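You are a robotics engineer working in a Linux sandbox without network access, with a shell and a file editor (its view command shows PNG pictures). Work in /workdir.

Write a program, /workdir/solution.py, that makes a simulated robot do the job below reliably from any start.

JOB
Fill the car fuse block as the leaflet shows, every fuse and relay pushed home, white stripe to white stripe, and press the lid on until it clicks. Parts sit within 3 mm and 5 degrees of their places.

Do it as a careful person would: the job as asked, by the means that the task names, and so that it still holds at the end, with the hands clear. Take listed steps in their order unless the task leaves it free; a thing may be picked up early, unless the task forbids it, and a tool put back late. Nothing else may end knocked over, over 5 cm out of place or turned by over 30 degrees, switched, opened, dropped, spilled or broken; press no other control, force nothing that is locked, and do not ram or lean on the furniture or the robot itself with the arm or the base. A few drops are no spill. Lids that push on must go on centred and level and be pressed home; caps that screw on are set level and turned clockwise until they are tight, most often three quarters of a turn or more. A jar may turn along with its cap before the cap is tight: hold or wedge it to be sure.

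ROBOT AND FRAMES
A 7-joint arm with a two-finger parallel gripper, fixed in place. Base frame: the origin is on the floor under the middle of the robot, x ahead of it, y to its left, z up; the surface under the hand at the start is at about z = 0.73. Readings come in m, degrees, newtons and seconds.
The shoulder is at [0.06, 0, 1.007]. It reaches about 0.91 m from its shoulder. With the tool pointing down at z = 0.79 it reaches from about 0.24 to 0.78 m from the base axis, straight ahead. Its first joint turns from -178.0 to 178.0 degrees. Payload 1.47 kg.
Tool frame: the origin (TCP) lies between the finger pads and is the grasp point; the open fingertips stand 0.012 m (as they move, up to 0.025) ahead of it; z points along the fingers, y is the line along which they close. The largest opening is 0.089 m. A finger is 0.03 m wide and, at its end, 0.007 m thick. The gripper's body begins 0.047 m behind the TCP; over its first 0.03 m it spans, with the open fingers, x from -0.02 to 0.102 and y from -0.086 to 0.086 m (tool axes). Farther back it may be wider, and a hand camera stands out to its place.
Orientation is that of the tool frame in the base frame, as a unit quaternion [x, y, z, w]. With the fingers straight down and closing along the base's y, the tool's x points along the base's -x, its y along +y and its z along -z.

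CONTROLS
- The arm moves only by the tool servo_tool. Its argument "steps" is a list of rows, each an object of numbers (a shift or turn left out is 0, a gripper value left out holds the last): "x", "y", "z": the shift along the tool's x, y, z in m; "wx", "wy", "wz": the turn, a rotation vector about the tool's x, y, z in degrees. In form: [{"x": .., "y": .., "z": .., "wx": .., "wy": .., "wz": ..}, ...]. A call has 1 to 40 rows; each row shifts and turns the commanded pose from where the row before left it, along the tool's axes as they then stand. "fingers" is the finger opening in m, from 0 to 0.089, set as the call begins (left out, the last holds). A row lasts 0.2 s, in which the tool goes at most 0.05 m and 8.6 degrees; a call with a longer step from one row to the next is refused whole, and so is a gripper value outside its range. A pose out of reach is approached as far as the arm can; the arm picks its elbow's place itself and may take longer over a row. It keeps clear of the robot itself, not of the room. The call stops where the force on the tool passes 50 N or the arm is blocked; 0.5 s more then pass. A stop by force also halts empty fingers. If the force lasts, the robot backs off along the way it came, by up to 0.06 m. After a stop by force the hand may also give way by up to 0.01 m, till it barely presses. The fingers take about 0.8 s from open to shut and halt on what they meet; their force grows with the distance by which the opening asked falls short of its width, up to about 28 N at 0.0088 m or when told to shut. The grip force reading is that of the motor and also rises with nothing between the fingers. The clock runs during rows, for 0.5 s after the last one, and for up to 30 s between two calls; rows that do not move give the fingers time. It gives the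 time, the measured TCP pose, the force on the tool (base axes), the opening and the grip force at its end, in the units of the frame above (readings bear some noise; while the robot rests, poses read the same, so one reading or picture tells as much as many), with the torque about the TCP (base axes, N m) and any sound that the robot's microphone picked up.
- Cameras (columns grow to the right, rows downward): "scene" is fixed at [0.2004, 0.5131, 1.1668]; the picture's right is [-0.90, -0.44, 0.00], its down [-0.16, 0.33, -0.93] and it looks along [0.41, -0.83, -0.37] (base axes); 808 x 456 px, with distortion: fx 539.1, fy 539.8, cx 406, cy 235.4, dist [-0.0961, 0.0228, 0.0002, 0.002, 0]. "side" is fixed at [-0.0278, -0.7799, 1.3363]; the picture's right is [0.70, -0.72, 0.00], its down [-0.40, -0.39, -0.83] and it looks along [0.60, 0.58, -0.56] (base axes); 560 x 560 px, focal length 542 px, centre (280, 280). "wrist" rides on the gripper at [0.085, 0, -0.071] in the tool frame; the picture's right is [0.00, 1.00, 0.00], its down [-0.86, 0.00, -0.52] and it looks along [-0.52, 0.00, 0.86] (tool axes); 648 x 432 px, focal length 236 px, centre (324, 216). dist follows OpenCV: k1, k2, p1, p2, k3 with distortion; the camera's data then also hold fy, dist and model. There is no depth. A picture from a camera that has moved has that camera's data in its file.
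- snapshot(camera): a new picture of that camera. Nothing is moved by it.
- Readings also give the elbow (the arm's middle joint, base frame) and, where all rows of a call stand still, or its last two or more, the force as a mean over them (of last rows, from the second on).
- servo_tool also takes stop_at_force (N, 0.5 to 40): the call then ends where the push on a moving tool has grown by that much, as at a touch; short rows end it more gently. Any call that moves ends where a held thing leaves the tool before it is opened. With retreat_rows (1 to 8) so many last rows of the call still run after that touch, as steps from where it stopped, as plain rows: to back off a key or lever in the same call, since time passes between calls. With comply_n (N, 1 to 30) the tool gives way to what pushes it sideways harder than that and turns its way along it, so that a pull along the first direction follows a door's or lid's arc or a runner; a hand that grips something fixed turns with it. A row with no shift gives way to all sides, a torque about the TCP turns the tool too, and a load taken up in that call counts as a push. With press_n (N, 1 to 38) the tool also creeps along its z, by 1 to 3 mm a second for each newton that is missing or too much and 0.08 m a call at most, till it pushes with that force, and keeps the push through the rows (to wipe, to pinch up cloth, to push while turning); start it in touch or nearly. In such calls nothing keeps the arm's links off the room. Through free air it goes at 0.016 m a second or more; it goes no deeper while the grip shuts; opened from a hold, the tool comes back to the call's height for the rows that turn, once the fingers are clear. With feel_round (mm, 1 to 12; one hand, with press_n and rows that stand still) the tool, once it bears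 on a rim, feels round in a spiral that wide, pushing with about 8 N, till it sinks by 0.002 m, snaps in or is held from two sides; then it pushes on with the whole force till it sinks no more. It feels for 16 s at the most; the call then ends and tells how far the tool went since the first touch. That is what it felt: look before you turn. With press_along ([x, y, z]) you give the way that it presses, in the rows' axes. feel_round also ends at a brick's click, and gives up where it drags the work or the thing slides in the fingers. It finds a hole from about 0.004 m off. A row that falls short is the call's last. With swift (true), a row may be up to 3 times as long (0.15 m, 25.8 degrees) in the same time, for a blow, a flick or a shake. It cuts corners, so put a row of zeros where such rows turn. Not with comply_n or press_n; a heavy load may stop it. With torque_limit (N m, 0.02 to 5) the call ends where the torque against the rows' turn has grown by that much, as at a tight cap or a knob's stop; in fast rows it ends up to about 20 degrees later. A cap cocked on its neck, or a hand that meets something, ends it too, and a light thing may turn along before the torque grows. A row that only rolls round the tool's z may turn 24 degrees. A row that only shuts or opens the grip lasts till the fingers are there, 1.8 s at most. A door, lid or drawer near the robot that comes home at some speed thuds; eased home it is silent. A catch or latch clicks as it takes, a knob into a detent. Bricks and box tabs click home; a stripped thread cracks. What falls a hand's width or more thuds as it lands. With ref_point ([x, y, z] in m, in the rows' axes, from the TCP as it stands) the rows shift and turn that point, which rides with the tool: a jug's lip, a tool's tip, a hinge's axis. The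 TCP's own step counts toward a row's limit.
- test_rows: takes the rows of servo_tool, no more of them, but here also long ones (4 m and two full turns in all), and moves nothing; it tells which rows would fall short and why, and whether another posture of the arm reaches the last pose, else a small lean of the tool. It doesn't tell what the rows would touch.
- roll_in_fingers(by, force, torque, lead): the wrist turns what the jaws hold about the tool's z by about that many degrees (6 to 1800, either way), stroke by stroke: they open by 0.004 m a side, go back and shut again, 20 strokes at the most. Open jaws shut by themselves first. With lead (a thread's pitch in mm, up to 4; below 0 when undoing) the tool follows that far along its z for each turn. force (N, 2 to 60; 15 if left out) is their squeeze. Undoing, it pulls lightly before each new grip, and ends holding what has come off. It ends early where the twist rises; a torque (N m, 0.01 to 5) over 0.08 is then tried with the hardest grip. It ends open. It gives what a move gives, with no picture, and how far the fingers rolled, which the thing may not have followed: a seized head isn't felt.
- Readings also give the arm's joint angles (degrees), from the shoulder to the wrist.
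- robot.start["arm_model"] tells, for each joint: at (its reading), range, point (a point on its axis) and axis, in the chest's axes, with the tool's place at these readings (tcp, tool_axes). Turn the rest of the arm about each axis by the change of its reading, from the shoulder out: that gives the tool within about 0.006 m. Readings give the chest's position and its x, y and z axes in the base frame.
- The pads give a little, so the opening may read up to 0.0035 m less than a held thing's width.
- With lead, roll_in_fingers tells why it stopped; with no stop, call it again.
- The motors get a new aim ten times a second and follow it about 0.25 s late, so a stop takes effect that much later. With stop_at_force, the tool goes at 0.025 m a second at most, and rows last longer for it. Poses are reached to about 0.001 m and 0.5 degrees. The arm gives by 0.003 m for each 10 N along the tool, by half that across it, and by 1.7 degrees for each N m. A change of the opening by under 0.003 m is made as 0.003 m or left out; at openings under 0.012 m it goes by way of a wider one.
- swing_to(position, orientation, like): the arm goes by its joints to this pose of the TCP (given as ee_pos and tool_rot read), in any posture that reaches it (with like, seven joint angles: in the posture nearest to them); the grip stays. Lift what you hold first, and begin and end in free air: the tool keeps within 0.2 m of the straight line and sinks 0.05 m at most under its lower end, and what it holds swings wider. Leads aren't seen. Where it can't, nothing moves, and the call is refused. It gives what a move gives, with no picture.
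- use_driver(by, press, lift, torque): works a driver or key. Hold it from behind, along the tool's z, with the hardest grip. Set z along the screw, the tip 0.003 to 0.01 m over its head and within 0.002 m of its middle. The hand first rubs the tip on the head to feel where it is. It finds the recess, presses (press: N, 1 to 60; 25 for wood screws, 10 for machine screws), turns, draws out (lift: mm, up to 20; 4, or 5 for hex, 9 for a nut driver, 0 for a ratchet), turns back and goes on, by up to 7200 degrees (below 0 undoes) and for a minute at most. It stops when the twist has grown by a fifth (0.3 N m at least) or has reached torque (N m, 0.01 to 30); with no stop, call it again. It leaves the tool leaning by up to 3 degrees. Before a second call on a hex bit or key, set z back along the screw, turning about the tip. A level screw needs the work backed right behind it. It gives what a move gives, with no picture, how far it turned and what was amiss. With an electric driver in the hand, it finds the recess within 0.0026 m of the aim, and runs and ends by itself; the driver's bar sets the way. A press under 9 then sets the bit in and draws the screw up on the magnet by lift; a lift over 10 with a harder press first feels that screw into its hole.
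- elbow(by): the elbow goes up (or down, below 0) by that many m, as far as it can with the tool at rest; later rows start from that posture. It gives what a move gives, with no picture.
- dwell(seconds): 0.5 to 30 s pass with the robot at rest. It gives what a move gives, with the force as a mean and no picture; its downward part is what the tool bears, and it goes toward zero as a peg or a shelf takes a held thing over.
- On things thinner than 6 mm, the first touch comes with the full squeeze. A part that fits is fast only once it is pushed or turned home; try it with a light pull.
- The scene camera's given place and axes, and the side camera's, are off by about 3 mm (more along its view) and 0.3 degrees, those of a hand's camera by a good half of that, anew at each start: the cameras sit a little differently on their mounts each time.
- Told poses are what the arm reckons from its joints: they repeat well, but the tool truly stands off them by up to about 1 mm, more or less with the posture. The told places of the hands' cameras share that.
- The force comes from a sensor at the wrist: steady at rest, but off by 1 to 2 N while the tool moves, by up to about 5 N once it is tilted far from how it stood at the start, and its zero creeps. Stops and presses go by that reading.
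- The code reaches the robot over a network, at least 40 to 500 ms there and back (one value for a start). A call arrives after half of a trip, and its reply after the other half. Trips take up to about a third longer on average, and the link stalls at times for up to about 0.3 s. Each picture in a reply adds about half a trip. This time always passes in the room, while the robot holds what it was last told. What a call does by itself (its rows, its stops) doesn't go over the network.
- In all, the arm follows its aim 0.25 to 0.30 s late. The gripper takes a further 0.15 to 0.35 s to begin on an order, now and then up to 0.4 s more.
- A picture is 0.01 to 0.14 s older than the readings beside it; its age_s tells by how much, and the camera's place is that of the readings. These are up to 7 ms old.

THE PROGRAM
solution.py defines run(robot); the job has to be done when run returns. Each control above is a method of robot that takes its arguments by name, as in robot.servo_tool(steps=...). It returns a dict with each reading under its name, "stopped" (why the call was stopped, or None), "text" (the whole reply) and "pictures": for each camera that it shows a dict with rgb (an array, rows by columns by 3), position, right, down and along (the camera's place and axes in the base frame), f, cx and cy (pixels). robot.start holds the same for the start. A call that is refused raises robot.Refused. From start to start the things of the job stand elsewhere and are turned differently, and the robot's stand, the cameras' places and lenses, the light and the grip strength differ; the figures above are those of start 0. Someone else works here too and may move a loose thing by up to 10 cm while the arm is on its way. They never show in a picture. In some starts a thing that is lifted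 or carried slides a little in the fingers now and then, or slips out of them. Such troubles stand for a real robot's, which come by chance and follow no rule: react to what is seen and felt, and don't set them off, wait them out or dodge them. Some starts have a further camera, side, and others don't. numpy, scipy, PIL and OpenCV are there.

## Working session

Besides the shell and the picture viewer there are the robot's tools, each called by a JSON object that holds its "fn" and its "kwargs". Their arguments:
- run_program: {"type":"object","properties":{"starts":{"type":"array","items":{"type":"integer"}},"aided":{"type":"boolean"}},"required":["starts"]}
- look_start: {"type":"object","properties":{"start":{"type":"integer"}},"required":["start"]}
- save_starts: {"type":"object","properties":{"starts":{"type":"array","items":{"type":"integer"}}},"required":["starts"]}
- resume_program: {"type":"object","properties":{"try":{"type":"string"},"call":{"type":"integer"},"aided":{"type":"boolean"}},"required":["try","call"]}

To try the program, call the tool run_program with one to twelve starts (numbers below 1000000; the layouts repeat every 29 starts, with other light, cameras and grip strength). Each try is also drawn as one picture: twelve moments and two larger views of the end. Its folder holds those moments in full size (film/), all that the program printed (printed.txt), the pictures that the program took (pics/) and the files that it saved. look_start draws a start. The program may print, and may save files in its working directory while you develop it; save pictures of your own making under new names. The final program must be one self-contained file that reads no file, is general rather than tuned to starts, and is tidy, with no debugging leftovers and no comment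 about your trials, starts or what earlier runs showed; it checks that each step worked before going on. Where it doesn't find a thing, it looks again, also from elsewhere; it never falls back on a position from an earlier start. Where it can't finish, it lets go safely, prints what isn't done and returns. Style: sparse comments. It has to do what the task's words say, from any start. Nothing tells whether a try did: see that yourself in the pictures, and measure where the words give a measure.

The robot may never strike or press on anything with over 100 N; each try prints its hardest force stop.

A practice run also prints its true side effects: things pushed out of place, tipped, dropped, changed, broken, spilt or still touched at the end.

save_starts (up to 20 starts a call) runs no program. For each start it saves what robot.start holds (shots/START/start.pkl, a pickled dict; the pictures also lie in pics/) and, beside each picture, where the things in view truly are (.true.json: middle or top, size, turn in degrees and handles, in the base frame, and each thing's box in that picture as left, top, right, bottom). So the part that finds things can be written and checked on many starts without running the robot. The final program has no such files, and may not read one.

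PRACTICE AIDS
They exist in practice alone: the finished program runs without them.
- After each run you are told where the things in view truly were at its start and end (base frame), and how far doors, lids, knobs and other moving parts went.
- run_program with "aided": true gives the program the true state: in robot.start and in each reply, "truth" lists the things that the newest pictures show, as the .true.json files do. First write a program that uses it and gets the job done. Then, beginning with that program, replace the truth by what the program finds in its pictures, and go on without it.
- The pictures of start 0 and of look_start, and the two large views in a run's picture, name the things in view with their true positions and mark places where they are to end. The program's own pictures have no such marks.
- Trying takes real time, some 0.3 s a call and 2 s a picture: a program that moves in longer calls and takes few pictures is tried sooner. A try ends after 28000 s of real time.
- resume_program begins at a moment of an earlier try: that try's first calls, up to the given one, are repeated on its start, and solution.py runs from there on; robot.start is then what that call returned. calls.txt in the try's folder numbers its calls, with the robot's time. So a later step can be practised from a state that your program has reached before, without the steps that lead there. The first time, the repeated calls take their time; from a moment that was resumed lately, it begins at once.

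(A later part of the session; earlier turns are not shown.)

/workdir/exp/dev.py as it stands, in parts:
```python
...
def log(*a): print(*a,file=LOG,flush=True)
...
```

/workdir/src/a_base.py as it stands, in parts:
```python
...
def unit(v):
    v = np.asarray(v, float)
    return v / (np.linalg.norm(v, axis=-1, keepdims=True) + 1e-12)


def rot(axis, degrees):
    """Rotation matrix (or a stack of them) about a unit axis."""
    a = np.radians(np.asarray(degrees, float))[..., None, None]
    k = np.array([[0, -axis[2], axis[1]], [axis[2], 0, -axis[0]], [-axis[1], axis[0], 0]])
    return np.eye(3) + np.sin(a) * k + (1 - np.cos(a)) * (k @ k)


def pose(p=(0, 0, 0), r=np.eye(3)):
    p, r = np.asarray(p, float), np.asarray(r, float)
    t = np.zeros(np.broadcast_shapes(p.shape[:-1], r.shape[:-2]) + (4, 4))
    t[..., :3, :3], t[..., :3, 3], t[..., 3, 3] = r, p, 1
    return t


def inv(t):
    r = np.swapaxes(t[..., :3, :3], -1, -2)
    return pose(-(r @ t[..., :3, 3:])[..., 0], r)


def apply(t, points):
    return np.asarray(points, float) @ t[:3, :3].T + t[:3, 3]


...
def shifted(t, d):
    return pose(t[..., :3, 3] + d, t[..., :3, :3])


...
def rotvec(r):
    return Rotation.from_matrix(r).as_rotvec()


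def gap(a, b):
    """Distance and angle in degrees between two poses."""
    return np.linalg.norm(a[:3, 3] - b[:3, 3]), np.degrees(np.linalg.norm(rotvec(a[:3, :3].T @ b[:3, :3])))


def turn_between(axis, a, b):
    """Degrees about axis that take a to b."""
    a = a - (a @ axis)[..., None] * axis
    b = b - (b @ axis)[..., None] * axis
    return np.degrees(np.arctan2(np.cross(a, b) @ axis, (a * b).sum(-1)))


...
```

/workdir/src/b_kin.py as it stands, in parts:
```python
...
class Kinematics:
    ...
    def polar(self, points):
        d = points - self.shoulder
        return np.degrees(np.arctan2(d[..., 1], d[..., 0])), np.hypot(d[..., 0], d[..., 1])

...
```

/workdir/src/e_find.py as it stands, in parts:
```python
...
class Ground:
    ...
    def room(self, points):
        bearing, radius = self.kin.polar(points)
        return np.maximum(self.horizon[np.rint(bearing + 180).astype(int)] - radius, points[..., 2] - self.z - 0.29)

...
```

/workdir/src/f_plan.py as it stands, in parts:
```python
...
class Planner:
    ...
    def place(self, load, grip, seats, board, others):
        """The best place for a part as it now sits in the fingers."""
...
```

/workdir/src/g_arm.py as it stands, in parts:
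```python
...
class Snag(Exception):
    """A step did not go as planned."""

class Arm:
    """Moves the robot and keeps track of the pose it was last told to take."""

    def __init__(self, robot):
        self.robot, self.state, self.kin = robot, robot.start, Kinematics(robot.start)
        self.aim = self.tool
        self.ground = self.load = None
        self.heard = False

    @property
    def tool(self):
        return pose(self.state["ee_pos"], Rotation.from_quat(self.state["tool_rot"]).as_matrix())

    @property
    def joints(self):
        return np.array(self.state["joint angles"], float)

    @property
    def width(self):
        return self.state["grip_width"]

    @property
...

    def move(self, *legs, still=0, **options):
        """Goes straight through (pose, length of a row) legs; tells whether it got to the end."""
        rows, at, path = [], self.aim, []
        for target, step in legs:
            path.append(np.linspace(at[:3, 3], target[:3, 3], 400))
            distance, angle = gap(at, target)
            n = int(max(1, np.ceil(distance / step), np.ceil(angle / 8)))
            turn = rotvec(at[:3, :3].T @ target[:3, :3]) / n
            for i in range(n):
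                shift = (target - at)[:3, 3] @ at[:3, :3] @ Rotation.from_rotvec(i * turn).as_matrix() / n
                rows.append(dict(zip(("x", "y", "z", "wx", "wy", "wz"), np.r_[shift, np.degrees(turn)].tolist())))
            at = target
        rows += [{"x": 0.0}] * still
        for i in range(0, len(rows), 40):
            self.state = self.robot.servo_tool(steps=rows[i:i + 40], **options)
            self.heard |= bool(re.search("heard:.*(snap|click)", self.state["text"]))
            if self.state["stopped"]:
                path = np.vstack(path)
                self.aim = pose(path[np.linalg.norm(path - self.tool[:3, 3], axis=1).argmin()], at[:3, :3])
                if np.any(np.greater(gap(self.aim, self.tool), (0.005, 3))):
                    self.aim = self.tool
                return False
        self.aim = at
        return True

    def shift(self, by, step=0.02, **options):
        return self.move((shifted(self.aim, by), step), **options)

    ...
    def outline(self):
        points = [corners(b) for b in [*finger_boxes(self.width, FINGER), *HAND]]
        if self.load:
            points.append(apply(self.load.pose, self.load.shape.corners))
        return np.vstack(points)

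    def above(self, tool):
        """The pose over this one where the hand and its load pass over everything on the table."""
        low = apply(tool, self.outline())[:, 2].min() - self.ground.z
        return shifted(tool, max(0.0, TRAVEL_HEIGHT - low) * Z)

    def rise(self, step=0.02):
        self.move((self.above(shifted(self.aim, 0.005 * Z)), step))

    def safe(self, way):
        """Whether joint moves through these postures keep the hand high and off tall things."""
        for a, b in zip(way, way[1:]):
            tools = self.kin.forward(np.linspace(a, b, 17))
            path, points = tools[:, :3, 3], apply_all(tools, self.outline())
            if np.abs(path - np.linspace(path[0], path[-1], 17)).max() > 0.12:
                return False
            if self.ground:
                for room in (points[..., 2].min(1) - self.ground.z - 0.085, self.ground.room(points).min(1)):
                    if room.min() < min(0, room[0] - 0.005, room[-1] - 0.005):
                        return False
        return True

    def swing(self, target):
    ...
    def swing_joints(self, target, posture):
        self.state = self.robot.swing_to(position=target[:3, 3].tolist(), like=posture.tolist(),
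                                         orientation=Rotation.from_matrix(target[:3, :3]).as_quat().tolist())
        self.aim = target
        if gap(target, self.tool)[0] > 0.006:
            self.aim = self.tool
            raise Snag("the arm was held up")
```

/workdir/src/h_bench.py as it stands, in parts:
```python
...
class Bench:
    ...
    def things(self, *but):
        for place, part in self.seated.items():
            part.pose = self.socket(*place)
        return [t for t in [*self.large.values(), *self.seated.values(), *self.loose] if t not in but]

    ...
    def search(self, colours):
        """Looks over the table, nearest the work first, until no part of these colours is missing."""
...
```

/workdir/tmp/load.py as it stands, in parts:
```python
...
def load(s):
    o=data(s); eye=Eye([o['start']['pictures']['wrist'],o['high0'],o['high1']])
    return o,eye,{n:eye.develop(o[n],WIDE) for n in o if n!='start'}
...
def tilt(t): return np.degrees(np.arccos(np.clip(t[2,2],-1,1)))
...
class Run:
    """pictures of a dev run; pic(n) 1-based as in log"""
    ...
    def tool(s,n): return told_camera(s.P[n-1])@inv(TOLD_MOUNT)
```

View /workdir/tmp/m.png

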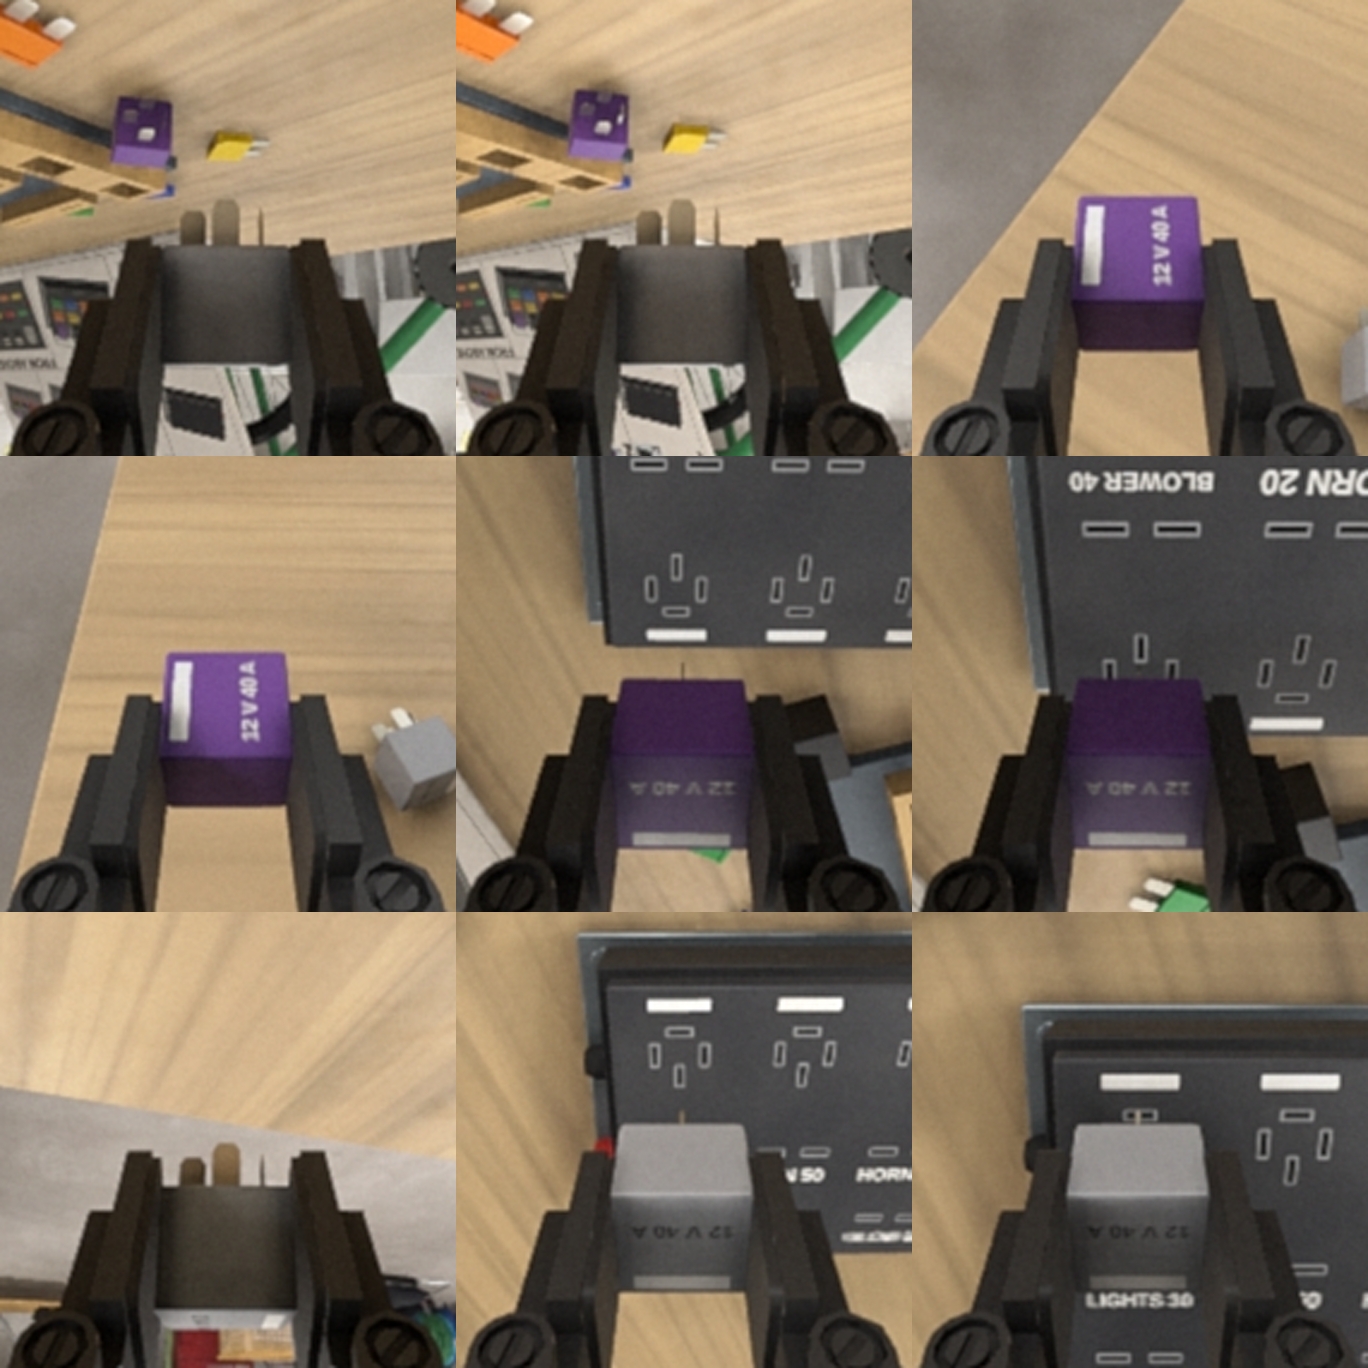

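```bash
cd /workdir; sed -n 814,862p runs/011_start0/log.txt | cut -c1-230 | sed -e "s/'stop_at_force'/sf/; s/: the force on the tool.*much a\?//"; grep -nE "MOVE|SNAG|REPLACE" runs/011_start11/log.txt | cut -c1-150 | head -30
```

```text
MOVE seat 0.11 <black [ 448.4 -375.   748.6] t0 y-134> lean 0,0 w28 g0.06 -> [ 658.7 -254.7  770. ]
   1102.2 swing<approach  [ 486.8 -417.1  905.9] F [-1.1 -0.2 -0.5] w 33.9 
   1104.3 swing<approach  [ 448.4 -375.   849.4] F [ 0.  -0.4 -0.3] w 33.9 
   pic 120 look<approach
 tracked <lid [ 482.6 -536.8  758. ] t0 y165> [-1.9  1.2  0. ][0.  0.  0.2]
 tracked <block [ 628.4 -280.7  750. ] t0 y-20> [1.2 2.3 0. ][ 0.   0.  -0.3]
   1109.5 lower<take {sf: 3, 'fingers': 0.034} [ 447.6 -374.6  773.3] F [-0.5 -0.2  0. ] w 33.9 
   short 0.0
   1111.2 fingers<take {'fingers': 0.0} [ 447.6 -374.7  773.5] F [-0.4 -0.3  0.2] w 28.0 
   1113.6 take<perform  [ 447.9 -374.4  868.5] F [-0.1 -0.2 -0.4] w 28.0 
   1116.5 swing<carry  [ 658.8 -254.2  868. ] F [ 0.5 -0.4 -0.1] w 28.0 
   pic 121 look<gauge
 gauge 0.14 0.25 [ 0.2  0.  -0.4][-0.   0.2  0. ] [-3.1 -0.  -3.7][-0.   2.5  0. ] JUMP <black [ 656.2 -253.6  839.6] t2 y-20> [('black cube relay', [0.659, -0.255, 0.843], 160.0, 0, [0.824, 0.861])]
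REPLACE seat 0.14 <black [606.3 -51.1 736.6] t0 y-90> lean 3,3 w28 g0.06 -> [ 659.7 -254.1  770. ]
   1118.2 swing<carry  [ 660.6 -254.6  872.4] F [ 0.  -0.4  0. ] w 28.0 
   pic 122 look<gauge
 gauge 0.24 0.26 [ 0.  0. -0.][ 0. -0.  0.] [ 1.1 -0.   0.5][ 0.  -3.4 -0. ]  <black [ 659.3 -253.9  843.8] t0 y-20> [('black cube relay', [0.662, -0.255, 0.847], 160.0, 3, [0.828, 0.866])]
   1122.6 lower<enter {sf: 3} [ 660.4 -254.3  824.1] F [-0.4 -0.1 -0.4] w 28.0 
   short 0.0
   pic 123 look<gauge
 gauge 0.19 0.21 [ 0.  0. -0.][-0.   0.1 -0. ] [ 0.2 -0.   0.2][-0.   0.1  0. ]  <black [ 659.1 -253.6  795.4] t0 y-20> [('black cube relay', [0.662, -0.255, 0.799], 160.0, 3, [0.78, 0.818])]
   1124.5 enter<perform  [ 660.8 -254.6  820.8] F [-0.6 -0.7 -0.9] w 28.0 
   1126.1 lower<enter {sf: 3} [ 661.2 -254.6  813.8] F [-0.6 -0.5  0.7] w 28.0 stopped in row 4
   short 8.9
   1128.4 press<perform {sf: 16} [ 663.2 -255.6  813.8] F [-1.3  0.1  2.3] w 28.0 stopped in row 8
   1131.9 press<perform {sf: 28} [ 665.7 -257.   813.2] F [-1.5  0.2  2.8] w 28.0 stopped in row 14
   1137.3 press<perform {sf: 40} [ 666.5 -257.1  799.4] F [-0.2 -0.6  0. ] w 27.5 stopped in row 21
SNAG the part does not click home
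   1139.4 withdraw<recover  [ 665.7 -256.9  871.5] F [-0.2 -0.6 -0.2] w 27.5 
   1141.3 swing<recover  [ 419.7 -359.9  873. ] F [-0.8 -0.6 -0.6] w 27.5 
   1147.2 lower<recover {sf: 3} [ 420.8 -359.9  775.2] F [ 0.  -0.1 -0.1] w 27.5 
   short -3.0
   1148.6 fingers<release {'fingers': 0.034} [ 420.7 -359.8  775.2] F [-0.1 -0.1  0.3] w 33.6 
   1150.7 withdraw<release  [ 420.1 -359.3  850.8] F [-0.4  0.3 -0.5] w 33.6 
   1153.5 swing<face  [ 433.9 -347.9  851.6] F [ 0.  -0.6 -0.4] w 33.6 
   pic 124 look<look_round
   1157.6 swing<face  [ 425.3 -378.3  851.4] F [-0.9 -0.3  0.1] w 33.6 
   pic 125 look<look_round
   1161.3 swing<face  [ 401.3 -356.4  851.8] F [-0.1 -0.2 -0.4] w 33.6 
   pic 126 look<look_round
 tracked <lid [ 484.5 -536.5  758. ] t0 y165> [-1.8 -0.7  0. ][0.  0.  0.5]
RECOUNT [ 420.1 -360.   752.3] old [] new [<black [ 395.4 -337.8  744.2] t92 y114>] missing []
   1164.8 swing<face  [ 654.  -271.6  852.3] F [-0.7 -0.5 -0.1] w 33.6 
   pic 127 look<look_round
   1169.4 swing<face  [ 686.  -265.2  851.1] F [-0.8 -0.2 -0.3] w 33.6 
   pic 128 look<look_round
   1173.3 swing<face  [ 667.2 -239.   851.8] F [ 0.5 -0.5 -0.2] w 33.6 
   pic 129 look<look_round
RECOUNT [ 668.4 -257.9  779.5] old [] new [] missing []
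30:MOVE seat 0.11 <black [690.9 110.2 760.5] t1 y-90> lean 1,0 w28 g0.06 -> [ 644.2 -242.6  770. ]
38:SNAG the arm was held up
54:MOVE seat 0.11 <purple [579.2 110.3 760.4] t1 y-179> lean -1,0 w28 g0.06 -> [ 602.3 -241.   770. ]
101:SNAG the part does not go in
124:MOVE seat 0.11 <purple [ 311.7 -489.2  747.6] t1 y139> lean 1,0 w28 g0.06 -> [ 602.4 -241.1  770. ]
172:SNAG the part does not go in
194:MOVE seat 0.12 <purple [ 309.9 -489.8  747.4] t2 y139> lean 2,0 w28 g0.06 -> [ 602.4 -241.2  770. ]
202:SNAG the fingers did not close on the part
211:MOVE stand 1.30 <grey [484.1  63.9 747.6] t90 y-16> lean -36,60 w28 g0.11 -> [536.2 275.1 741.6]
226:SNAG the part slipped out
260:SNAG the arm finds no way
418:MOVE stand 1.29 <black [570.  172.9 743.1] t90 y66> lean -30,60 w28 g0.11 -> [562.4 223.8 741.6]
430:REPLACE stand 1.10 <black [607.6  48.  736.1] t0 y-90> lean 45,45 w28 g0.11 -> [562.4 223.8 741.6]
628:MOVE seat 0.56 <grey [553.6 219.1 747.4] t2 y24> lean -8,-10 w28 g0.06 -> [ 728.1 -244.5  770. ]
633:SNAG things have moved
750:SNAG the arm finds no way
811:MOVE seat 0.11 <black [551.9 219.  746.6] t5 y24> lean 5,0 w28 g0.06 -> [ 686.  -243.9  770. ]
939:SNAG a pose is out of reach
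949:SNAG the arm finds no way
1008:MOVE rest 2.92 <purple [ 281.6 -552.6  747.7] t180 y171> lean 60,-30 w28 g0.16 -> [ 305.7 -524.   743.6]
1207:MOVE stand 1.25 <purple [ 307.8 -517.9  743.6] t90 y161> lean -30,60 w28 g0.08 -> [ 309.8 -512.2  741.6]
1219:REPLACE stand 1.14 <purple [607.5  48.  736.1] t0 y-90> lean 62,62 w28 g0.08 -> [562.4 223.8 741.6]
1230:SNAG the arm was held up
1413:MOVE rest 3.06 <black [776.7  75.3 746.9] t179 y171> lean 50,-40 w28 g0.15 -> [499.8 344.9 743.6]
1428:REPLACE rest 2.93 <black [607.7  48.1 736.1] t0 y-90> lean -131,-41 w28 g0.15 -> [513.6 343.4 743.6]
1617:MOVE stand 1.21 <black [507.1 344.2 743.6] t90 y-97> lean 60,-30 w28 g0.09 -> [501.2 344.9 741.6]
1630:REPLACE stand 1.10 <black [607.5  48.2 736.1] t0 y-90> lean -39,-39 w28 g0.09 -> [562.4 223.8 741.6]
1633:SNAG the part slipped out
1805:SNAG the arm finds no way
1822:MOVE rest 3.06 <black [668.6 205.3 747.5] t178 y-149> lean 50,-40 w28 g0.15 -> [499.8 344.9 743.6]
```

```bash
cd /workdir; cat > tmp/L <<'E'
#!/bin/bash
# L run from to [width]
sed -n "$2,$3p" /workdir/runs/$1/log.txt | sed -e "s/'stop_at_force'/sf/; s/: the force on the tool.*much a\?//; s/  */ /g; s/ cube relay//; s/ maxi fuse//; s/'fingers'/f/" | cut -c1-${4:-200}
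E
chmod +x tmp/L; tmp/L 011_start11 30 70; tmp/L 011_start11 211 228; tmp/L 011_start11 1219 1231
```

```text
MOVE seat 0.11 <black [690.9 110.2 760.5] t1 y-90> lean 1,0 w28 g0.06 -> [ 644.2 -242.6 770. ]
 53.2 swing<approach [690.5 109.7 837.2] F [ 0.1 -0.1 -0.1] w 88.8 
 pic 14 look<approach
 57.7 lower<take {sf: 3, f: 0.034} [690.8 110.5 785.3] F [-0.1 0.2 0. ] w 34.4 
 short 0.0
 59.4 fingers<take {f: 0.0} [690.6 110.4 785.3] F [-0.1 0.2 0.1] w 28.0 
 61.9 take<perform [690.4 109.5 868.8] F [ 0. 0.1 -0.4] w 28.0 
 63.5 swing<carry [697.9 -2.1 867.5] F [ 2.8 -3.8 -0.1] w 0.0 the held thing left the tool; the commanded pose is now the 
SNAG the arm was held up
 65.3 withdraw<recover [697.7 3.4 888.1] F [ 0.1 0.1 -0.2] w 0.0 
 67.6 swing<face [ 661.8 -225.2 851.5] F [ 0. -0.1 -0.1] w 0.0 
 pic 15 look<look_round
 71.7 swing<face [ 684.9 -202.7 851.4] F [-0.3 -0.4 0.2] w 0.0 
 pic 16 look<look_round
 75.6 swing<face [ 655.6 -191.3 851.4] F [ 0.2 0.5 -0.2] w 0.0 
 pic 17 look<look_round
RECOUNT [ 666.3 -206.3 750. ] old [] new [] missing ['black']
 79.2 swing<face [607.3 66.9 851.1] F [-0.3 0.3 0.2] w 0.0 
 pic 18 look<look_round
 83.5 swing<face [624. 40. 851.3] F [-0.1 -0.4 0.1] w 0.0 
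 pic 19 look<look_round
 87.4 swing<face [593.4 36.1 850.8] F [0.4 0.4 0. ] w 0.0 
 pic 20 look<look_round
RECOUNT [607.5 48.1 733.6] old [] new [<black [777. 75.8 748.3] t179 y171>] missing []
MOVE seat 0.11 <purple [579.2 110.3 760.4] t1 y-179> lean -1,0 w28 g0.06 -> [ 602.3 -241. 770. ]
 94.2 swing<approach [579.1 110.8 848.9] F [ 0.1 0.1 -0.1] w 0.0 
 pic 21 look<approach
 99.1 lower<take {sf: 3, f: 0.034} [579. 110.4 785.7] F [-0.1 0. 0.2] w 34.0 
 short 0.0
 100.8 fingers<take {f: 0.0} [579. 110.4 785.8] F [-0.2 -0. 0.2] w 28.0 
 103.3 take<perform [578.9 110.7 867.8] F [ 0. 0. -0.5] w 28.0 
 105.2 swing<carry [ 602.3 -241.5 868. ] F [ 0.1 0.3 -0.1] w 28.0 
 pic 22 look<gauge
 gauge 0.26 0.33 [ 0. -0.4 -0.5][-0.9 -0. -0. ] [ 0. 0.5 -2.3][-2.5 -0. -0. ] <purple [ 602.1 -241.5 842.5] t1 y178> [('purple', [0.602, -0.241, 0.843], -1.0, 2, [0.824, 0.862])]
 109.6 lower<enter {sf: 3} [ 601.8 -240. 821.2] F [-0.2 0.2 -0.2] w 28.0 
 short 0.0
 pic 23 look<gauge
 gauge 0.28 0.33 [ 0. -0.3 -0.4][-1. -0. -0.] [ 0. -0.1 -1.1][-2.3 -0. 0. ] <purple [ 602.1 -239.6 795.6] t1 y178> [('purple', [0.602, -0.239, 0.796], -1.0, 1, [0.778, 0.815])]
 111.8 enter<perform [ 601.8 -241.4 818.2] F [-0.2 0. 0. ] w 28.0 
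 113.5 lower<enter {sf: 3} [ 602.2 -240.8 812.4] F [-0.1 -0.1 0.7] w 28.0 stopped in row 4
 short 10.3
MOVE stand 1.30 <grey [484.1 63.9 747.6] t90 y-16> lean -36,60 w28 g0.11 -> [536.2 275.1 741.6]
 310.7 swing<approach [ 517.1 -198.7 900.7] F [-0.5 -0.2 0. ] w 34.0 
 312.8 swing<approach [472. 52.1 860.4] F [-0.7 0.1 0.2] w 34.0 
 pic 43 look<approach
 318.9 lower<take {sf: 3, f: 0.034} [471.4 52.9 769.7] F [-0.4 0.1 0.1] w 34.0 
 short 0.0
 320.6 fingers<take {f: 0.0} [471.3 52.9 769.8] F [-0.7 -0. 0.1] w 28.0 
 323.3 take<perform [471.3 51.9 864.4] F [-0.3 0. -0.3] w 28.0 
 REFUSED swing_to swing<carry it found no way there; nothing moved
 325.1 swing<carry [508.2 31.2 927. ] F [-0.8 -0.7 0. ] w 28.0 
 REFUSED swing_to swing<carry it found no way there; nothing moved
 327.3 swing<carry [ 505.4 31.6 1099. ] F [-0.5 -0.9 0. ] w 0.0 the held thing left the tool; the commanded pose is now the heard: thud
 329.1 swing<carry [ 560.4 90.4 1083.2] F [-0.4 -0.4 -0.2] w 0.0 heard: thud
 332.4 swing<carry [ 532.5 269.7 1063.8] F [-0.3 0.5 -0.1] w 0.0 
 335.2 swing<carry [515.3 262.7 858.3] F [-0.6 0. 0. ] w 0.0 
SNAG the part slipped out
 336.9 withdraw<recover [515.9 263.6 878.5] F [-0.5 -0.1 0. ] w 0.0 
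 339.1 swing<face [571.9 284. 861.6] F [-0.7 0.3 0.3] w 0.0 
REPLACE stand 1.14 <purple [607.5 48. 736.1] t0 y-90> lean 62,62 w28 g0.08 -> [562.4 223.8 741.6]
 1997.9 swing<carry [ 499.7 -461.4 918.9] F [-0.6 -1. -0.5] w 28.0 
 REFUSED swing_to swing<carry it found no way there; nothing moved
 2000.6 swing<carry [ 493.9 -450. 1158.2] F [-0.3 -1. 0. ] w 28.0 
 2002.8 swing<carry [ 704.1 -117.4 1055.2] F [-0.4 -1.1 -0.2] w 28.0 
 REFUSED swing_to swing<carry it found no way there; nothing moved
 2005.8 swing<carry [ 561.3 -93. 1420.4] F [ 0. -0.5 -0.4] w 28.0 
 2008.0 swing<carry [ 602.4 -9.3 1337.8] F [ 0.1 -0.7 -0.6] w 28.0 
 2009.6 swing<carry [ 590.6 126. 1233. ] F [ 0. -1. 0.] w 28.0 
 2011.2 swing<carry [ 533.5 221. 1173.7] F [ 0.2 -0.6 -0.2] w 28.0 
 2012.8 swing<carry [ 554.8 239. 1003.8] F [-0.6 0.6 -8.2] w 0.0 the held thing left the tool; the commanded pose is now the heard: thud, thud
SNAG the arm was held up
 2015.3 withdraw<recover [ 555.9 233.3 1028.2] F [-0.1 -1. -0.2] w 0.0 
```

```bash
cd /workdir; tmp/L 011_start11 69 101 | grep -E "lower|short" | cut -c1-90; tmp/L 011_start11 124 172 | grep -E "short|gauge" | tr '\n' ' '; python3 - <<'E'
import pickle,numpy as np
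s=pickle.load(open('/workdir/shots/0/start.pkl','rb')); print(s['arm_model']['range']); print(s.keys())
E
grep -c REFUSED runs/011_start0/log.txt;  grep -c "swing<" runs/011_start0/log.txt
```

```text
 113.5 lower<enter {sf: 3} [ 602.2 -240.8 812.4] F [-0.1 -0.1 0.7] w 28.0 stopped in row 4
 short 10.3
 116.8 lower<enter {sf: 3} [ 601.9 -243.4 813.5] F [-0.2 0.1 0.2] w 28.0 stopped in row 4
 short 11.4
 120.2 lower<enter {sf: 3} [ 602.1 -239.9 812. ] F [-0.3 0. 1.1] w 28.0 stopped in row 4
 short 9.9
 123.5 lower<enter {sf: 3} [ 599.3 -240.9 813.2] F [-0.4 -0.1 0.4] w 28.0 stopped in row 4
 short 11.1
 127.1 lower<enter {sf: 3} [ 604.7 -240.6 813.2] F [-0.3 0. 0.5] w 28.0 stopped in row 4
 short 11.1
 130.6 lower<enter {sf: 3} [ 601.8 -244.2 813.2] F [-0.1 -0.1 0.3] w 28.0 stopped in row 4
 short 11.1
 134.2 lower<enter {sf: 3} [ 603.1 -237.5 813.2] F [ 1.8 -0.9 0.1] w 28.0 stopped in row 4
 short 11.1
 137.7 lower<enter {sf: 3} [ 599.9 -242.4 813.2] F [-0.2 0.2 0.4] w 28.0 stopped in row 4
 short 11.1
 141.3 lower<enter {sf: 3} [ 605.4 -238.5 813.1] F [ 0. -0.1 0.1] w 28.0 stopped in row 4
 short 11.0
 144.8 lower<enter {sf: 3} [ 599.9 -238.4 812.9] F [-0.5 0.2 0.7] w 28.0 stopped in row 4
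 short 10.8
 148.3 lower<enter {sf: 3} [ 605.3 -242. 813. ] F [-0.5 0.2 0.8] w 28.0 stopped in row 4
 short 10.9
 short 0.0  pic 31 look<gauge  gauge 0.26 0.29 [ 0. -0. -0.1][ 0.6 -0. 0. ] [ 0. -1.6 -1.9][ 1.1 -0. -0. ] <purple [ 601.4 -243.6 843.5] t1 y178> [('purple', [0.601, -0.243, 0.844], -2.0, 1, [0.825, 0.862])]  short 0.0  pic 32 look<gauge  gauge 0.27 0.29 [-0. 0. -0.1][ 0.2 -0. 0. ] [ 0. -0.3 -0.6][ 0.6 -0. -0. ] <purple [ 602.6 -240.9 795.7] t0 y178> [('purple', [0.602, -0.241, 0.796], -2.0, 2, [0.777, 0.815])]  short 10.4  short 10.2  short 11.9  short 11.2  short 11.5  short 11.6  short 11.5  short 11.2  short 11.4  short 11.4  short 11.1 [[-175.0, 175.0], [-116.0, 118.0], [-175.0, 175.0], [-3.0, 181.0], [-175.0, 175.0], [-95.0, 178.0], [-175.0, 175.0]]
dict_keys(['stopped', 'text', 'time_s', 'ee_pos', 'tool_rot', 'wrist_force', 'moment', 'grip_width', 'grip_force', 'joint angles', 'elbow', 'chest position', 'chest axes', 'pictures', 'arm_model'])
0
389
```

```bash
cd /workdir; ls runs/011_start11 | head; sed -n 40,75p runs/011_start11/calls.txt | cut -c1-200; grep -rn "test_rows" exp | head -3
```

```text
calls.txt
film
film.png
log.txt
pics
pics.pkl
printed.txt
solution.py
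40 79.2 s swing_to
41 79.6 s snapshot
42 83.5 s swing_to
43 83.9 s snapshot
44 87.4 s swing_to
45 87.8 s snapshot
46 94.2 s swing_to
47 94.5 s snapshot
48 99.1 s servo_tool
49 100.8 s servo_tool
50 103.3 s servo_tool
51 105.2 s swing_to
52 105.5 s snapshot
53 109.6 s servo_tool
54 110.0 s snapshot
55 111.8 s servo_tool
56 113.5 s servo_tool
57 115.2 s servo_tool
58 116.8 s servo_tool
59 118.5 s servo_tool
60 120.2 s servo_tool
61 121.9 s servo_tool
62 123.5 s servo_tool
63 125.4 s servo_tool
64 127.1 s servo_tool
65 129.1 s servo_tool
66 130.6 s servo_tool
67 132.6 s servo_tool
68 134.2 s servo_tool
69 136.1 s servo_tool
70 137.7 s servo_tool
71 139.6 s servo_tool
72 141.3 s servo_tool
73 143.2 s servo_tool
74 144.8 s servo_tool
75 146.7 s servo_tool
```

```bash
cd /workdir
cat > exp/e6.py <<'E'
import numpy as np
def run(robot):
    def go(tag,**k):
        r=robot.servo_tool(**k); print(tag,r['time_s'],np.round(np.array(r['ee_pos'])*1000,1),r['wrist_force'],r['grip_width'],'|',r['stopped'],'|',[l for l in r['text'].split('\n') if not l.startswith(('time','ee_','tool_','wrist','moment','grip','joint','elbow','chest'))],{k:v for k,v in r.items() if k not in robot.start}); return r
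    print(robot.test_rows(steps=[dict(z=-.1),dict(y=.1),dict(wz=170),dict(wz=170)]))
    print(robot.test_rows(steps=[dict(z=-.1),dict(y=.1)]))
    go('off',steps=[dict(x=0.001,y=0.002,z=.003),dict(x=0)])
    go('touch',steps=[dict(z=.0015)]*6,stop_at_force=3)
    go('feel',steps=[dict(x=0)]*2,press_n=30,feel_round=4)
    go('still',steps=[dict(x=0)]*2)
    robot.snapshot(camera='wrist')
    go('up',steps=[dict(z=-.002)]*3)
    go('up',steps=[dict(z=-.002)]*3)
    go('open',steps=[dict(x=0)]*2,fingers=.034)
    robot.snapshot(camera='wrist')
E
cp exp/e6.py solution.py
```

```text
(no output)
```

{"fn": "resume_program", "kwargs": {"try": "011_start11", "call": 54, "aided": true}}

```text
start 11: the program ran to its end; ended at 129 s after 11 calls; force stops 0; side effects: none; picture: runs/012_start11/film.png
truly, at the start (base frame, m): car fuse block middle [0.666, -0.207, 0.75], turned 178.0 degrees; green maxi fuse middle [0.636, -0.056, 0.734], turned 90.0 degrees; red maxi fuse middle [0.549, -0.059, 0.734], turned 93.0 degrees; yellow maxi fuse middle [0.665, 0.151, 0.734], turned 178.0 degrees; orange maxi fuse middle [0.487, 0.12, 0.738], turned 180.0 degrees; yellow maxi fuse middle [0.406, 0.082, 0.734], turned -8.0 degrees; orange maxi fuse middle [0.686, -0.054, 0.734], turned 70.0 degrees; blue maxi fuse middle [0.529, 0.111, 0.758], turned 61.0 degrees; green maxi fuse middle [0.72, -0.002, 0.738], turned 87.0 degrees; grey cube relay middle [0.484, 0.064, 0.748], turned 164.0 degrees; black cube relay middle [0.57, 0.173, 0.744], turned 149.0 degrees; black cube relay middle [0.691, 0.11, 0.761], turned 90.0 degrees; purple cube relay middle [0.579, 0.11, 0.761], turned 0.0 degrees; fuse block lid middle [0.504, -0.428, 0.758], turned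 165.0 degrees
truly, at the end (base frame, m): car fuse block middle [0.666, -0.207, 0.75], turned 178.0 degrees; green maxi fuse middle [0.636, -0.056, 0.734], turned 90.0 degrees; red maxi fuse middle [0.549, -0.059, 0.734], turned 93.0 degrees; yellow maxi fuse middle [0.665, 0.151, 0.734], turned 178.0 degrees; orange maxi fuse middle [0.487, 0.12, 0.738], turned 180.0 degrees; yellow maxi fuse middle [0.406, 0.082, 0.734], turned -8.0 degrees; orange maxi fuse middle [0.686, -0.054, 0.734], turned 70.0 degrees; blue maxi fuse middle [0.529, 0.111, 0.758], turned 61.0 degrees; green maxi fuse middle [0.72, -0.002, 0.738], turned 87.0 degrees; grey cube relay middle [0.484, 0.064, 0.748], turned 164.0 degrees; black cube relay middle [0.57, 0.173, 0.744], turned 149.0 degrees; black cube relay middle [0.777, 0.076, 0.748], turned -8.0 degrees; purple cube relay middle [0.602, -0.241, 0.778], turned -2.0 degrees; fuse block lid middle [0.504, -0.428, 0.758], turned 165.0 degrees; fuse and relay board middle [0.607, 0.048, 0.742], turned -90.0 degrees; fuse block leaflet middle [0.914, -0.184, 0.863], turned -91.0 degrees
 -0.428, 0.758], 'size': [0.179, 0.127, 0.056], 'yaw': 165.0, 'tilt': 0, 'foot_top_z': [0.73, 0.786]}, {'name': 'fuse and relay board', 'centre': [0.607, 0.048, 0.742], 'size': [0.17, 0.214, 0.024], 'yaw': -90.0, 'tilt': 0, 'foot_top_z': [0.73, 0.754]}, {'name': 'fuse block leaflet', 'centre': [0.914, -0.184, 0.863], 'size': [0.42, 0.193, 0.265], 'yaw': -91.0, 'tilt': 0, 'foot_top_z': [0.73, 0.995]}], 'pictures': {}}
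off 112.2 [ 603.7 -239.5  817.7] [-0.1, 0.0, 0.0] 0.028 | None | [] {"joints allow a turn about the tool's z of": [320.0, -90.0]}
touch 114.2 [ 604.  -239.8  813.5] [0.2, 0.0, 0.6] 0.028 | stopped in row 6: the force on the tool changed by as much as was asked; the commanded pose now lies on the row's line, as far along as the tool got | ["stopped in row 6: the force on the tool changed by as much as was asked; the commanded pose now lies on the row's line, as far along as the tool got"] {"joints allow a turn about the tool's z of": [320.0, -90.0], 'stopped in row 6': "the force on the tool changed by as much as was asked; the commanded pose now lies on the row's line, as far along as the tool got"}
feel 120.6 [ 602.3 -241.   801.3] [1.0, -0.3, -0.2] 0.028 | stopped in row 2: it sank and bears again, or is held from two sides; the commanded pose is now the measured one | ['mean force: [-1.34, 0.6, 10.02]', 'the tool went since the first touch: [-0.0026, -0.001, -0.0121]', 'heard: snap', 'stopped in row 2: it sank and bears again, or is held from two sides; the commanded pose is now the measured one'] {'mean force': [-1.34, 0.6, 10.02], "joints allow a turn about the tool's z of": [320.0, -90.0], 'the tool went since the first touch': [-0.0026, -0.001, -0.0121], 'heard': 'snap', 'stopped in row 2': 'it sank and bears again, or is held from two sides; the commanded pose is now the measured one'}
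still 122.0 [ 602.3 -241.   801.3] [-0.2, 0.2, 0.3] 0.028 | None | ['mean force: [-0.09, 0.13, 0.37]'] {'mean force': [-0.09, 0.13, 0.37], "joints allow a turn about the tool's z of": [320.0, -90.0]}
up 124.1 [ 601.6 -240.1  801.4] [2.6, -0.2, -9.0] 0.028 | None | [] {"joints allow a turn about the tool's z of": [320.0, -90.0]}
up 125.6 [ 603.4 -240.7  809.2] [2.1, 1.2, -12.8] 0.028 | None | [] {"joints allow a turn about the tool's z of": [320.0, -90.0]}
open 127.8 [ 603.7 -240.7  809.7] [0.1, 0.2, 0.2] 0.034 | None | ['mean force: [-0.59, -0.06, -3.88]'] {'mean force': [-0.59, -0.06, -3.88], "joints allow a turn about the tool's z of": [320.0, -90.0]}
```

```bash
cd /workdir; head -2 runs/012_start11/printed.txt | sed "s/'truth'.*//" | cut -c1-1500
```

```text
{'stopped': None, 'text': 'would fall short: row 4 (row 4: joint 7 at its end (1 is at the shoulder); short by 0.001 m and 34.0 degrees; another posture of the arm reaches the last pose)', 'would fall short': 'row 4 (row 4: joint 7 at its end (1 is at the shoulder); short by 0.001 m and 34.0 degrees; another posture of the arm reaches the last pose)', 
{'stopped': None, 'text': 'every row is in reach', 'every row is in reach': '', 
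```

```bash
cd /workdir; cat > tmp/t21.py <<'E'
from load import *
for name in ('011_start0','011_start11'):
    r=Run(name); last=None
    for n,p in enumerate(r.P,1):
        if not .026<p['w']<.03: continue
        T=r.tool(n)
        for t in p['truth']:
            c=apply(inv(T),t['centre'])
            if 'relay' in t['name'] and np.linalg.norm(c)<.06:
                if last!=n-1: print(); print(t['name'][:5],end=' ')
                print(n,'(%.0f %.0f %.0f) t%d l%.0f'%(*c*1000,t['tilt'],180-tilt(T)),end=' | '); last=n
E
cd tmp; python3 t21.py
```

```text
grey  15 (-3 1 30) t0 l40 | 16 (-4 0 30) t1 l41 | 17 (-3 0 29) t77 l37 | 18 (-4 0 30) t77 l36 | 
purpl 20 (-6 0 33) t11 l60 | 21 (-5 -1 32) t0 l72 | 
purpl 23 (-0 -0 26) t1 l0 | 24 (-0 -0 26) t2 l2 | 25 (-0 -0 26) t2 l2 | 
grey  27 (-6 -0 20) t1 l30 | 28 (-6 1 21) t1 l30 | 
grey  30 (0 -0 28) t1 l0 | 31 (-0 -0 28) t11 l12 | 32 (-1 0 28) t11 l12 | 
grey  40 (0 -1 25) t2 l0 | 41 (-0 -0 25) t2 l0 | 
grey  49 (0 0 24) t1 l0 | 50 (-0 0 25) t1 l1 | 51 (0 -0 25) t1 l1 | 
grey  59 (1 -0 25) t3 l0 | 60 (1 -0 25) t3 l0 | 
grey  68 (-16 0 25) t1 l0 | 69 (-16 -0 25) t1 l0 | 
grey  77 (-19 -0 25) t5 l0 | 78 (-19 -0 26) t1 l5 | 
grey  86 (-20 0 25) t2 l0 | 87 (-20 0 25) t2 l0 | 
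grey  95 (20 1 22) t2 l0 | 96 (19 0 22) t2 l0 | 
grey  104 (20 -1 22) t1 l0 | 105 (20 -1 22) t0 l1 | 
grey  113 (20 -1 40) t29 l0 | 114 (20 -1 39) t31 l2 | 
black 119 (-3 0 30) t1 l60 | 
black 121 (0 0 25) t0 l0 | 122 (0 0 25) t3 l3 | 123 (1 0 25) t3 l3 | 
grey  131 (-13 -1 25) t1 l70 | 132 (-14 -0 25) t1 l71 | 
grey  134 (19 1 26) t3 l0 | 135 (20 -1 27) t1 l4 | 
black 205 (-6 -0 22) t2 l30 | 
black 270 (-1 -0 26) t1 l40 | 271 (-1 0 27) t1 l41 | 272 (-1 0 27) t1 l41 | 
purpl 22 (1 -0 25) t2 l0 | 23 (1 -0 25) t1 l1 | 
purpl 31 (-1 0 24) t1 l0 | 32 (-0 1 25) t2 l1 | 
black 110 (-3 0 29) t2 l60 | 111 (-3 -0 28) t17 l45 | 
black 242 (0 0 23) t4 l0 | 243 (0 0 23) t3 l1 | 
purpl 306 (2 -0 25) t90 l30 | 
purpl 371 (-4 -0 27) t0 l60 | 
purpl 764 (-12 -0 27) t88 l61 | 765 (-12 0 27) t100 l50 | 
purpl 830 (-5 -0 25) t2 l60 | 831 (-5 -0 25) t8 l50 | 
purpl 962 (0 1 24) t2 l0 | 963 (0 1 24) t2 l1 | 
purpl 1034 (20 -0 25) t5 l0 | 1035 (20 0 25) t4 l1 | 
purpl 1104 (-20 -1 24) t1 l0 | 1105 (-20 0 24) t1 l0 | 
purpl 1175 (-20 0 25) t1 l0 | 1176 (-20 0 25) t1 l0 | 
purpl 1247 (19 -0 25) t5 l0 | 1248 (20 -0 26) t0 l5 | 
purpl 1317 (20 0 21) t1 l0 | 1318 (20 -0 21) t1 l0 | 
purpl 1388 (-20 0 22) t1 l0 | 1389 (-19 0 22) t1 l0 | 
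purpl 1460 (20 0 21) t0 l0 | 1461 (21 -0 22) t1 l1 | 
purpl 1531 (-21 -0 24) t2 l0 | 1532 (-21 0 24) t2 l0 | 
purpl 1602 (20 0 22) t1 l0 | 1603 (20 0 22) t2 l1 | 
purpl 1674 (-20 -0 21) t2 l0 | 1675 (-21 -0 22) t2 l0 | 
purpl 1744 (-20 -0 22) t3 l0 | 1745 (-19 -0 22) t1 l4 | 
purpl 1815 (20 -1 21) t1 l0 | 1816 (21 -0 21) t1 l1 | 
purpl 1885 (-21 0 21) t0 l0 | 1886 (-21 0 20) t1 l1 | 
purpl 1956 (-21 -0 21) t2 l0 | 1957 (-20 1 22) t1 l1 | 
purpl 2027 (20 -0 22) t1 l0 | 2028 (20 -0 22) t1 l0 | 
purpl 2099 (21 -0 20) t0 l0 | 2100 (20 0 21) t1 l1 | 
purpl 2169 (0 -0 15) t2 l0 | 
purpl 2232 (1 0 16) t0 l0 | 
purpl 2295 (0 0 16) t0 l0 | 
purpl 2358 (1 0 17) t0 l0 | 
purpl 2421 (1 0 16) t0 l0 | 
```

```bash
cd /workdir; tmp/L 011_start11 228 700 250 | grep -E "RECOUNT|unsighted|MOVE|SNAG|tracked|LOCATE" | cut -c1-210 | awk '!/old \[\] new \[\]/' | head -30; grep -c unsighted runs/011_start0/log.txt; grep unsighted runs/011_start0/log.txt | head -20 | cut -c1-80
```

```text
 tracked <lid [ 507.1 -426. 758. ] t0 y-13> [1.9 3.3 0. ][0. 0. 1.3]
RECOUNT [ 537.3 -110.1 729.6] old [<red [549.4 -58.7 732.8] t88 y94>] new [<red [549. -58.8 733.9] t90 y94>] missing ['grey']
SNAG the arm finds no way
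 tracked <lid [ 504.3 -427.5 758. ] t0 y-15> [-2.4 -2.1 0. ][ 0. 0. -1.7]
RECOUNT [782.8 101.7 729.6] old [<black [777. 75.8 748.3] t179 y171>] new [<black [777.2 75.7 747.1] t177 y171>] missing ['grey']
 tracked <lid [ 504.4 -431.1 758. ] t0 y-15> [ 1. -3.4 0. ][0. 0. 0.4]
RECOUNT [532.8 191.2 729.6] old [<black [569.9 172.6 743.5] t90 y-143>] new [<black [570. 172.9 743.1] t90 y66>] missing ['grey']
 tracked <lid [ 507.1 -428.4 758. ] t0 y-15> [1.9 3.3 0. ][ 0. 0. -0.4]
MOVE stand 1.29 <black [570. 172.9 743.1] t90 y66> lean -30,60 w28 g0.11 -> [562.4 223.8 741.6]
 tracked <lid [ 507.3 -425.8 758. ] t0 y-14> [2. 3.9 0. ][0. 0. 0.6]
RECOUNT [ 537.3 -110.1 729.6] old [<red [549. -58.8 733.9] t90 y94>] new [<red [548.6 -58.5 733.2] t89 y93>] missing ['grey']
 tracked <lid [ 504.5 -427.5 758. ] t0 y-15> [-2.3 -2.3 0. ][ 0. 0. -1.]
RECOUNT [782.8 101.7 729.6] old [<black [777.2 75.7 747.1] t177 y171>] new [<black [777.2 75.4 747.6] t180 y171>] missing ['grey']
 tracked <lid [ 504.4 -431.4 758. ] t0 y-15> [ 0.9 -3.8 0. ][0. 0. 0.3]
RECOUNT [532.8 191.2 729.6] old [<black [562.4 224.1 748.1] t0 y24>] new [<grey [553.6 219.1 747.4] t2 y24>] missing ['black']
 tracked <lid [ 507. -428.3 758. ] t0 y-15> [1.8 3.6 0. ][ 0. 0. -0.2]
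 tracked <lid [ 505.3 -429.2 758. ] t0 y-14> [-1.4 -1.2 0. ][0. 0. 0.7]
MOVE seat 0.56 <grey [553.6 219.1 747.4] t2 y24> lean -8,-10 w28 g0.06 -> [ 728.1 -244.5 770. ]
 unsighted <grey [553.6 219.1 747.4] t2 y24> pic 175
SNAG things have moved
RECOUNT [553.4 218.9 753.4] old [<grey [553.6 219.1 747.4] t2 y24>] new [<grey [553. 219. 747.1] t3 y24>] missing ['black']
RECOUNT [ 537.3 -110.1 729.6] old [<red [548.6 -58.5 733.2] t89 y93>] new [<red [549. -58.7 733.3] t86 y93>] missing ['black']
RECOUNT [782.8 101.7 729.6] old [<black [777.2 75.4 747.6] t180 y171>] new [<black [777.4 75.3 748.3] t179 y171>] missing ['black']
4
 unsighted <grey [588.6 202.9 744.1] t90 y153> pic 20
 unsighted <grey [588.6 202.9 744.1] t90 y153> pic 22
 unsighted <green [ 499.5 -140.4  741.2] t113 y-17> pic 58
 unsighted <black [507.6  51.6 744. ] t91 y-96> pic 112
```

```bash
cd /workdir
python3 - <<'E'
import re
p='/workdir/src/g_arm.py'; s=open(p).read()
a=s.index('    def move(self'); b=s.index('    def shift(self')
s=s[:a]+'''    def note(self, state):
        self.state = state
        self.heard |= bool(re.search("snap|click", str(state.get("heard"))))
        if self.load and self.width < 0.004:
            self.aim = self.tool
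            raise Snag("the part slipped out")

    def move(self, *legs, still=0, **options):
        """Goes straight through (pose, length of a row) legs; tells whether it got to the end."""
        way = [self.aim]
        for target, step in legs:
            distance, angle = gap(way[-1], target)
            way += list(between(way[-1], target, int(max(distance / step, angle / 8.4)) + 1))
        way += way[-1:] * still
        for i in range(0, len(way) - 1, 40):
            self.note(self.robot.servo_tool(steps=rows_of(way[i:i + 41]), **options))
            if self.state["stopped"]:
                path = np.concatenate([between(a, b, 30) for a, b in zip(way, way[1:])])
                self.aim = path[np.linalg.norm((path - self.tool)[:, :3, 3], axis=1).argmin()]
                if "measured" in self.state["stopped"] or not alike(self.aim, self.tool, 0.005, 3):
                    self.aim = self.tool
                return False
        self.aim = way[-1]
        return True

'''+s[b:]
a=s.index('    def rise(self'); b=s.index('    def safe(self')
s=s[:a]+'''    def route(self, target, long_way):
        """Poses round the base to a target, low over the table and clear of tall things."""
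        (a, b), radii = self.kin.polar(np.array([self.aim[:3, 3], target[:3, 3]]))
        first, last = rot(Z, -a) @ self.aim[:3, :3], rot(Z, -b) @ target[:3, :3]
        axis = unit(np.cross(first[:, 2], last[:, 2]))
        lean = turn_between(axis, first[:, 2], last[:, 2])
        roll = turn_between(last[:, 2], rot(axis, lean) @ first[:, 0], last[:, 0])
        roll -= long_way * np.copysign(360, roll)
        s = np.linspace(0, 1, 61)
        turns = rot(Z, a + s * (b - a)) @ rot(axis, s * lean) @ first @ rot(Z, s * roll)
        tools = pose(self.kin.place(*np.linspace((a, radii[0], self.aim[2, 3]), (b, radii[1], target[2, 3]), 61).T), turns)
        steps = np.max([gap(*pair) for pair in zip(tools, tools[1:])], 0)
        way = []
        for tool in tools[::int(np.clip(1 / np.max(steps / (0.035, 8) + 1e-9), 2, 60))][1:]:
            crowding = max(0, 0.02 - self.ground.room(apply(tool, self.outline())).min())
            way.append(self.above(shifted(tool, crowding * unit((self.kin.shoulder - tool[:3, 3]) * [1, 1, 0]))))
        return way + [target]

    def travel(self, target):
        """Goes to the pose over a target, in a posture from which the arm can come down to it."""
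        hover = self.above(target)
        for long_way in (False, True):
            way = self.route(hover, long_way)
            if "short" not in self.robot.test_rows(steps=rows_of([self.aim, *way, target]))["text"]:
                if self.move(*((tool, 0.045) for tool in way), still=1) and alike(hover, self.tool, 0.004, 2):
                    return
                break
        self.swing(hover)

'''+s[b:]
s=s.replace('''        self.state = self.robot.swing_to(position=target[:3, 3].tolist(), like=posture.tolist(),
                                         orientation=Rotation.from_matrix(target[:3, :3]).as_quat().tolist())''','''        self.note(self.robot.swing_to(position=target[:3, 3].tolist(), like=posture.tolist(),
                                      orientation=Rotation.from_matrix(target[:3, :3]).as_quat().tolist()))''')
s=s.replace('''    @property
    def force(self):
        return np.array(self.state.get("mean force", self.state["wrist_force"]), float)

''','')
s=s.replace('''class Arm:''','''def rows_of(way):
    steps = [inv(a) @ b for a, b in zip(way, way[1:])]
    return [dict(zip(("x", "y", "z", "wx", "wy", "wz"), np.r_[t[:3, 3], np.degrees(rotvec(t[:3, :3]))].tolist()))
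            for t in steps]


class Arm:''')
open(p,'w').write(s)
p='/workdir/src/a_base.py'; s=open(p).read()
s=s.replace('''def turn_between(''','''def alike(a, b, distance, degrees):
    return bool(np.all(np.less(gap(a, b), (distance, degrees))))


def between(a, b, n):
    """The poses after each of n even steps from a to b."""
    s = np.arange(1, n + 1)[:, None] / n
    turns = Rotation.from_rotvec(s * rotvec(a[:3, :3].T @ b[:3, :3])).as_matrix()
    return pose(a[:3, 3] + s * (b - a)[:3, 3], a[:3, :3] @ turns)


def turn_between(''')
open(p,'w').write(s)
E
```

```text
(no output)
```

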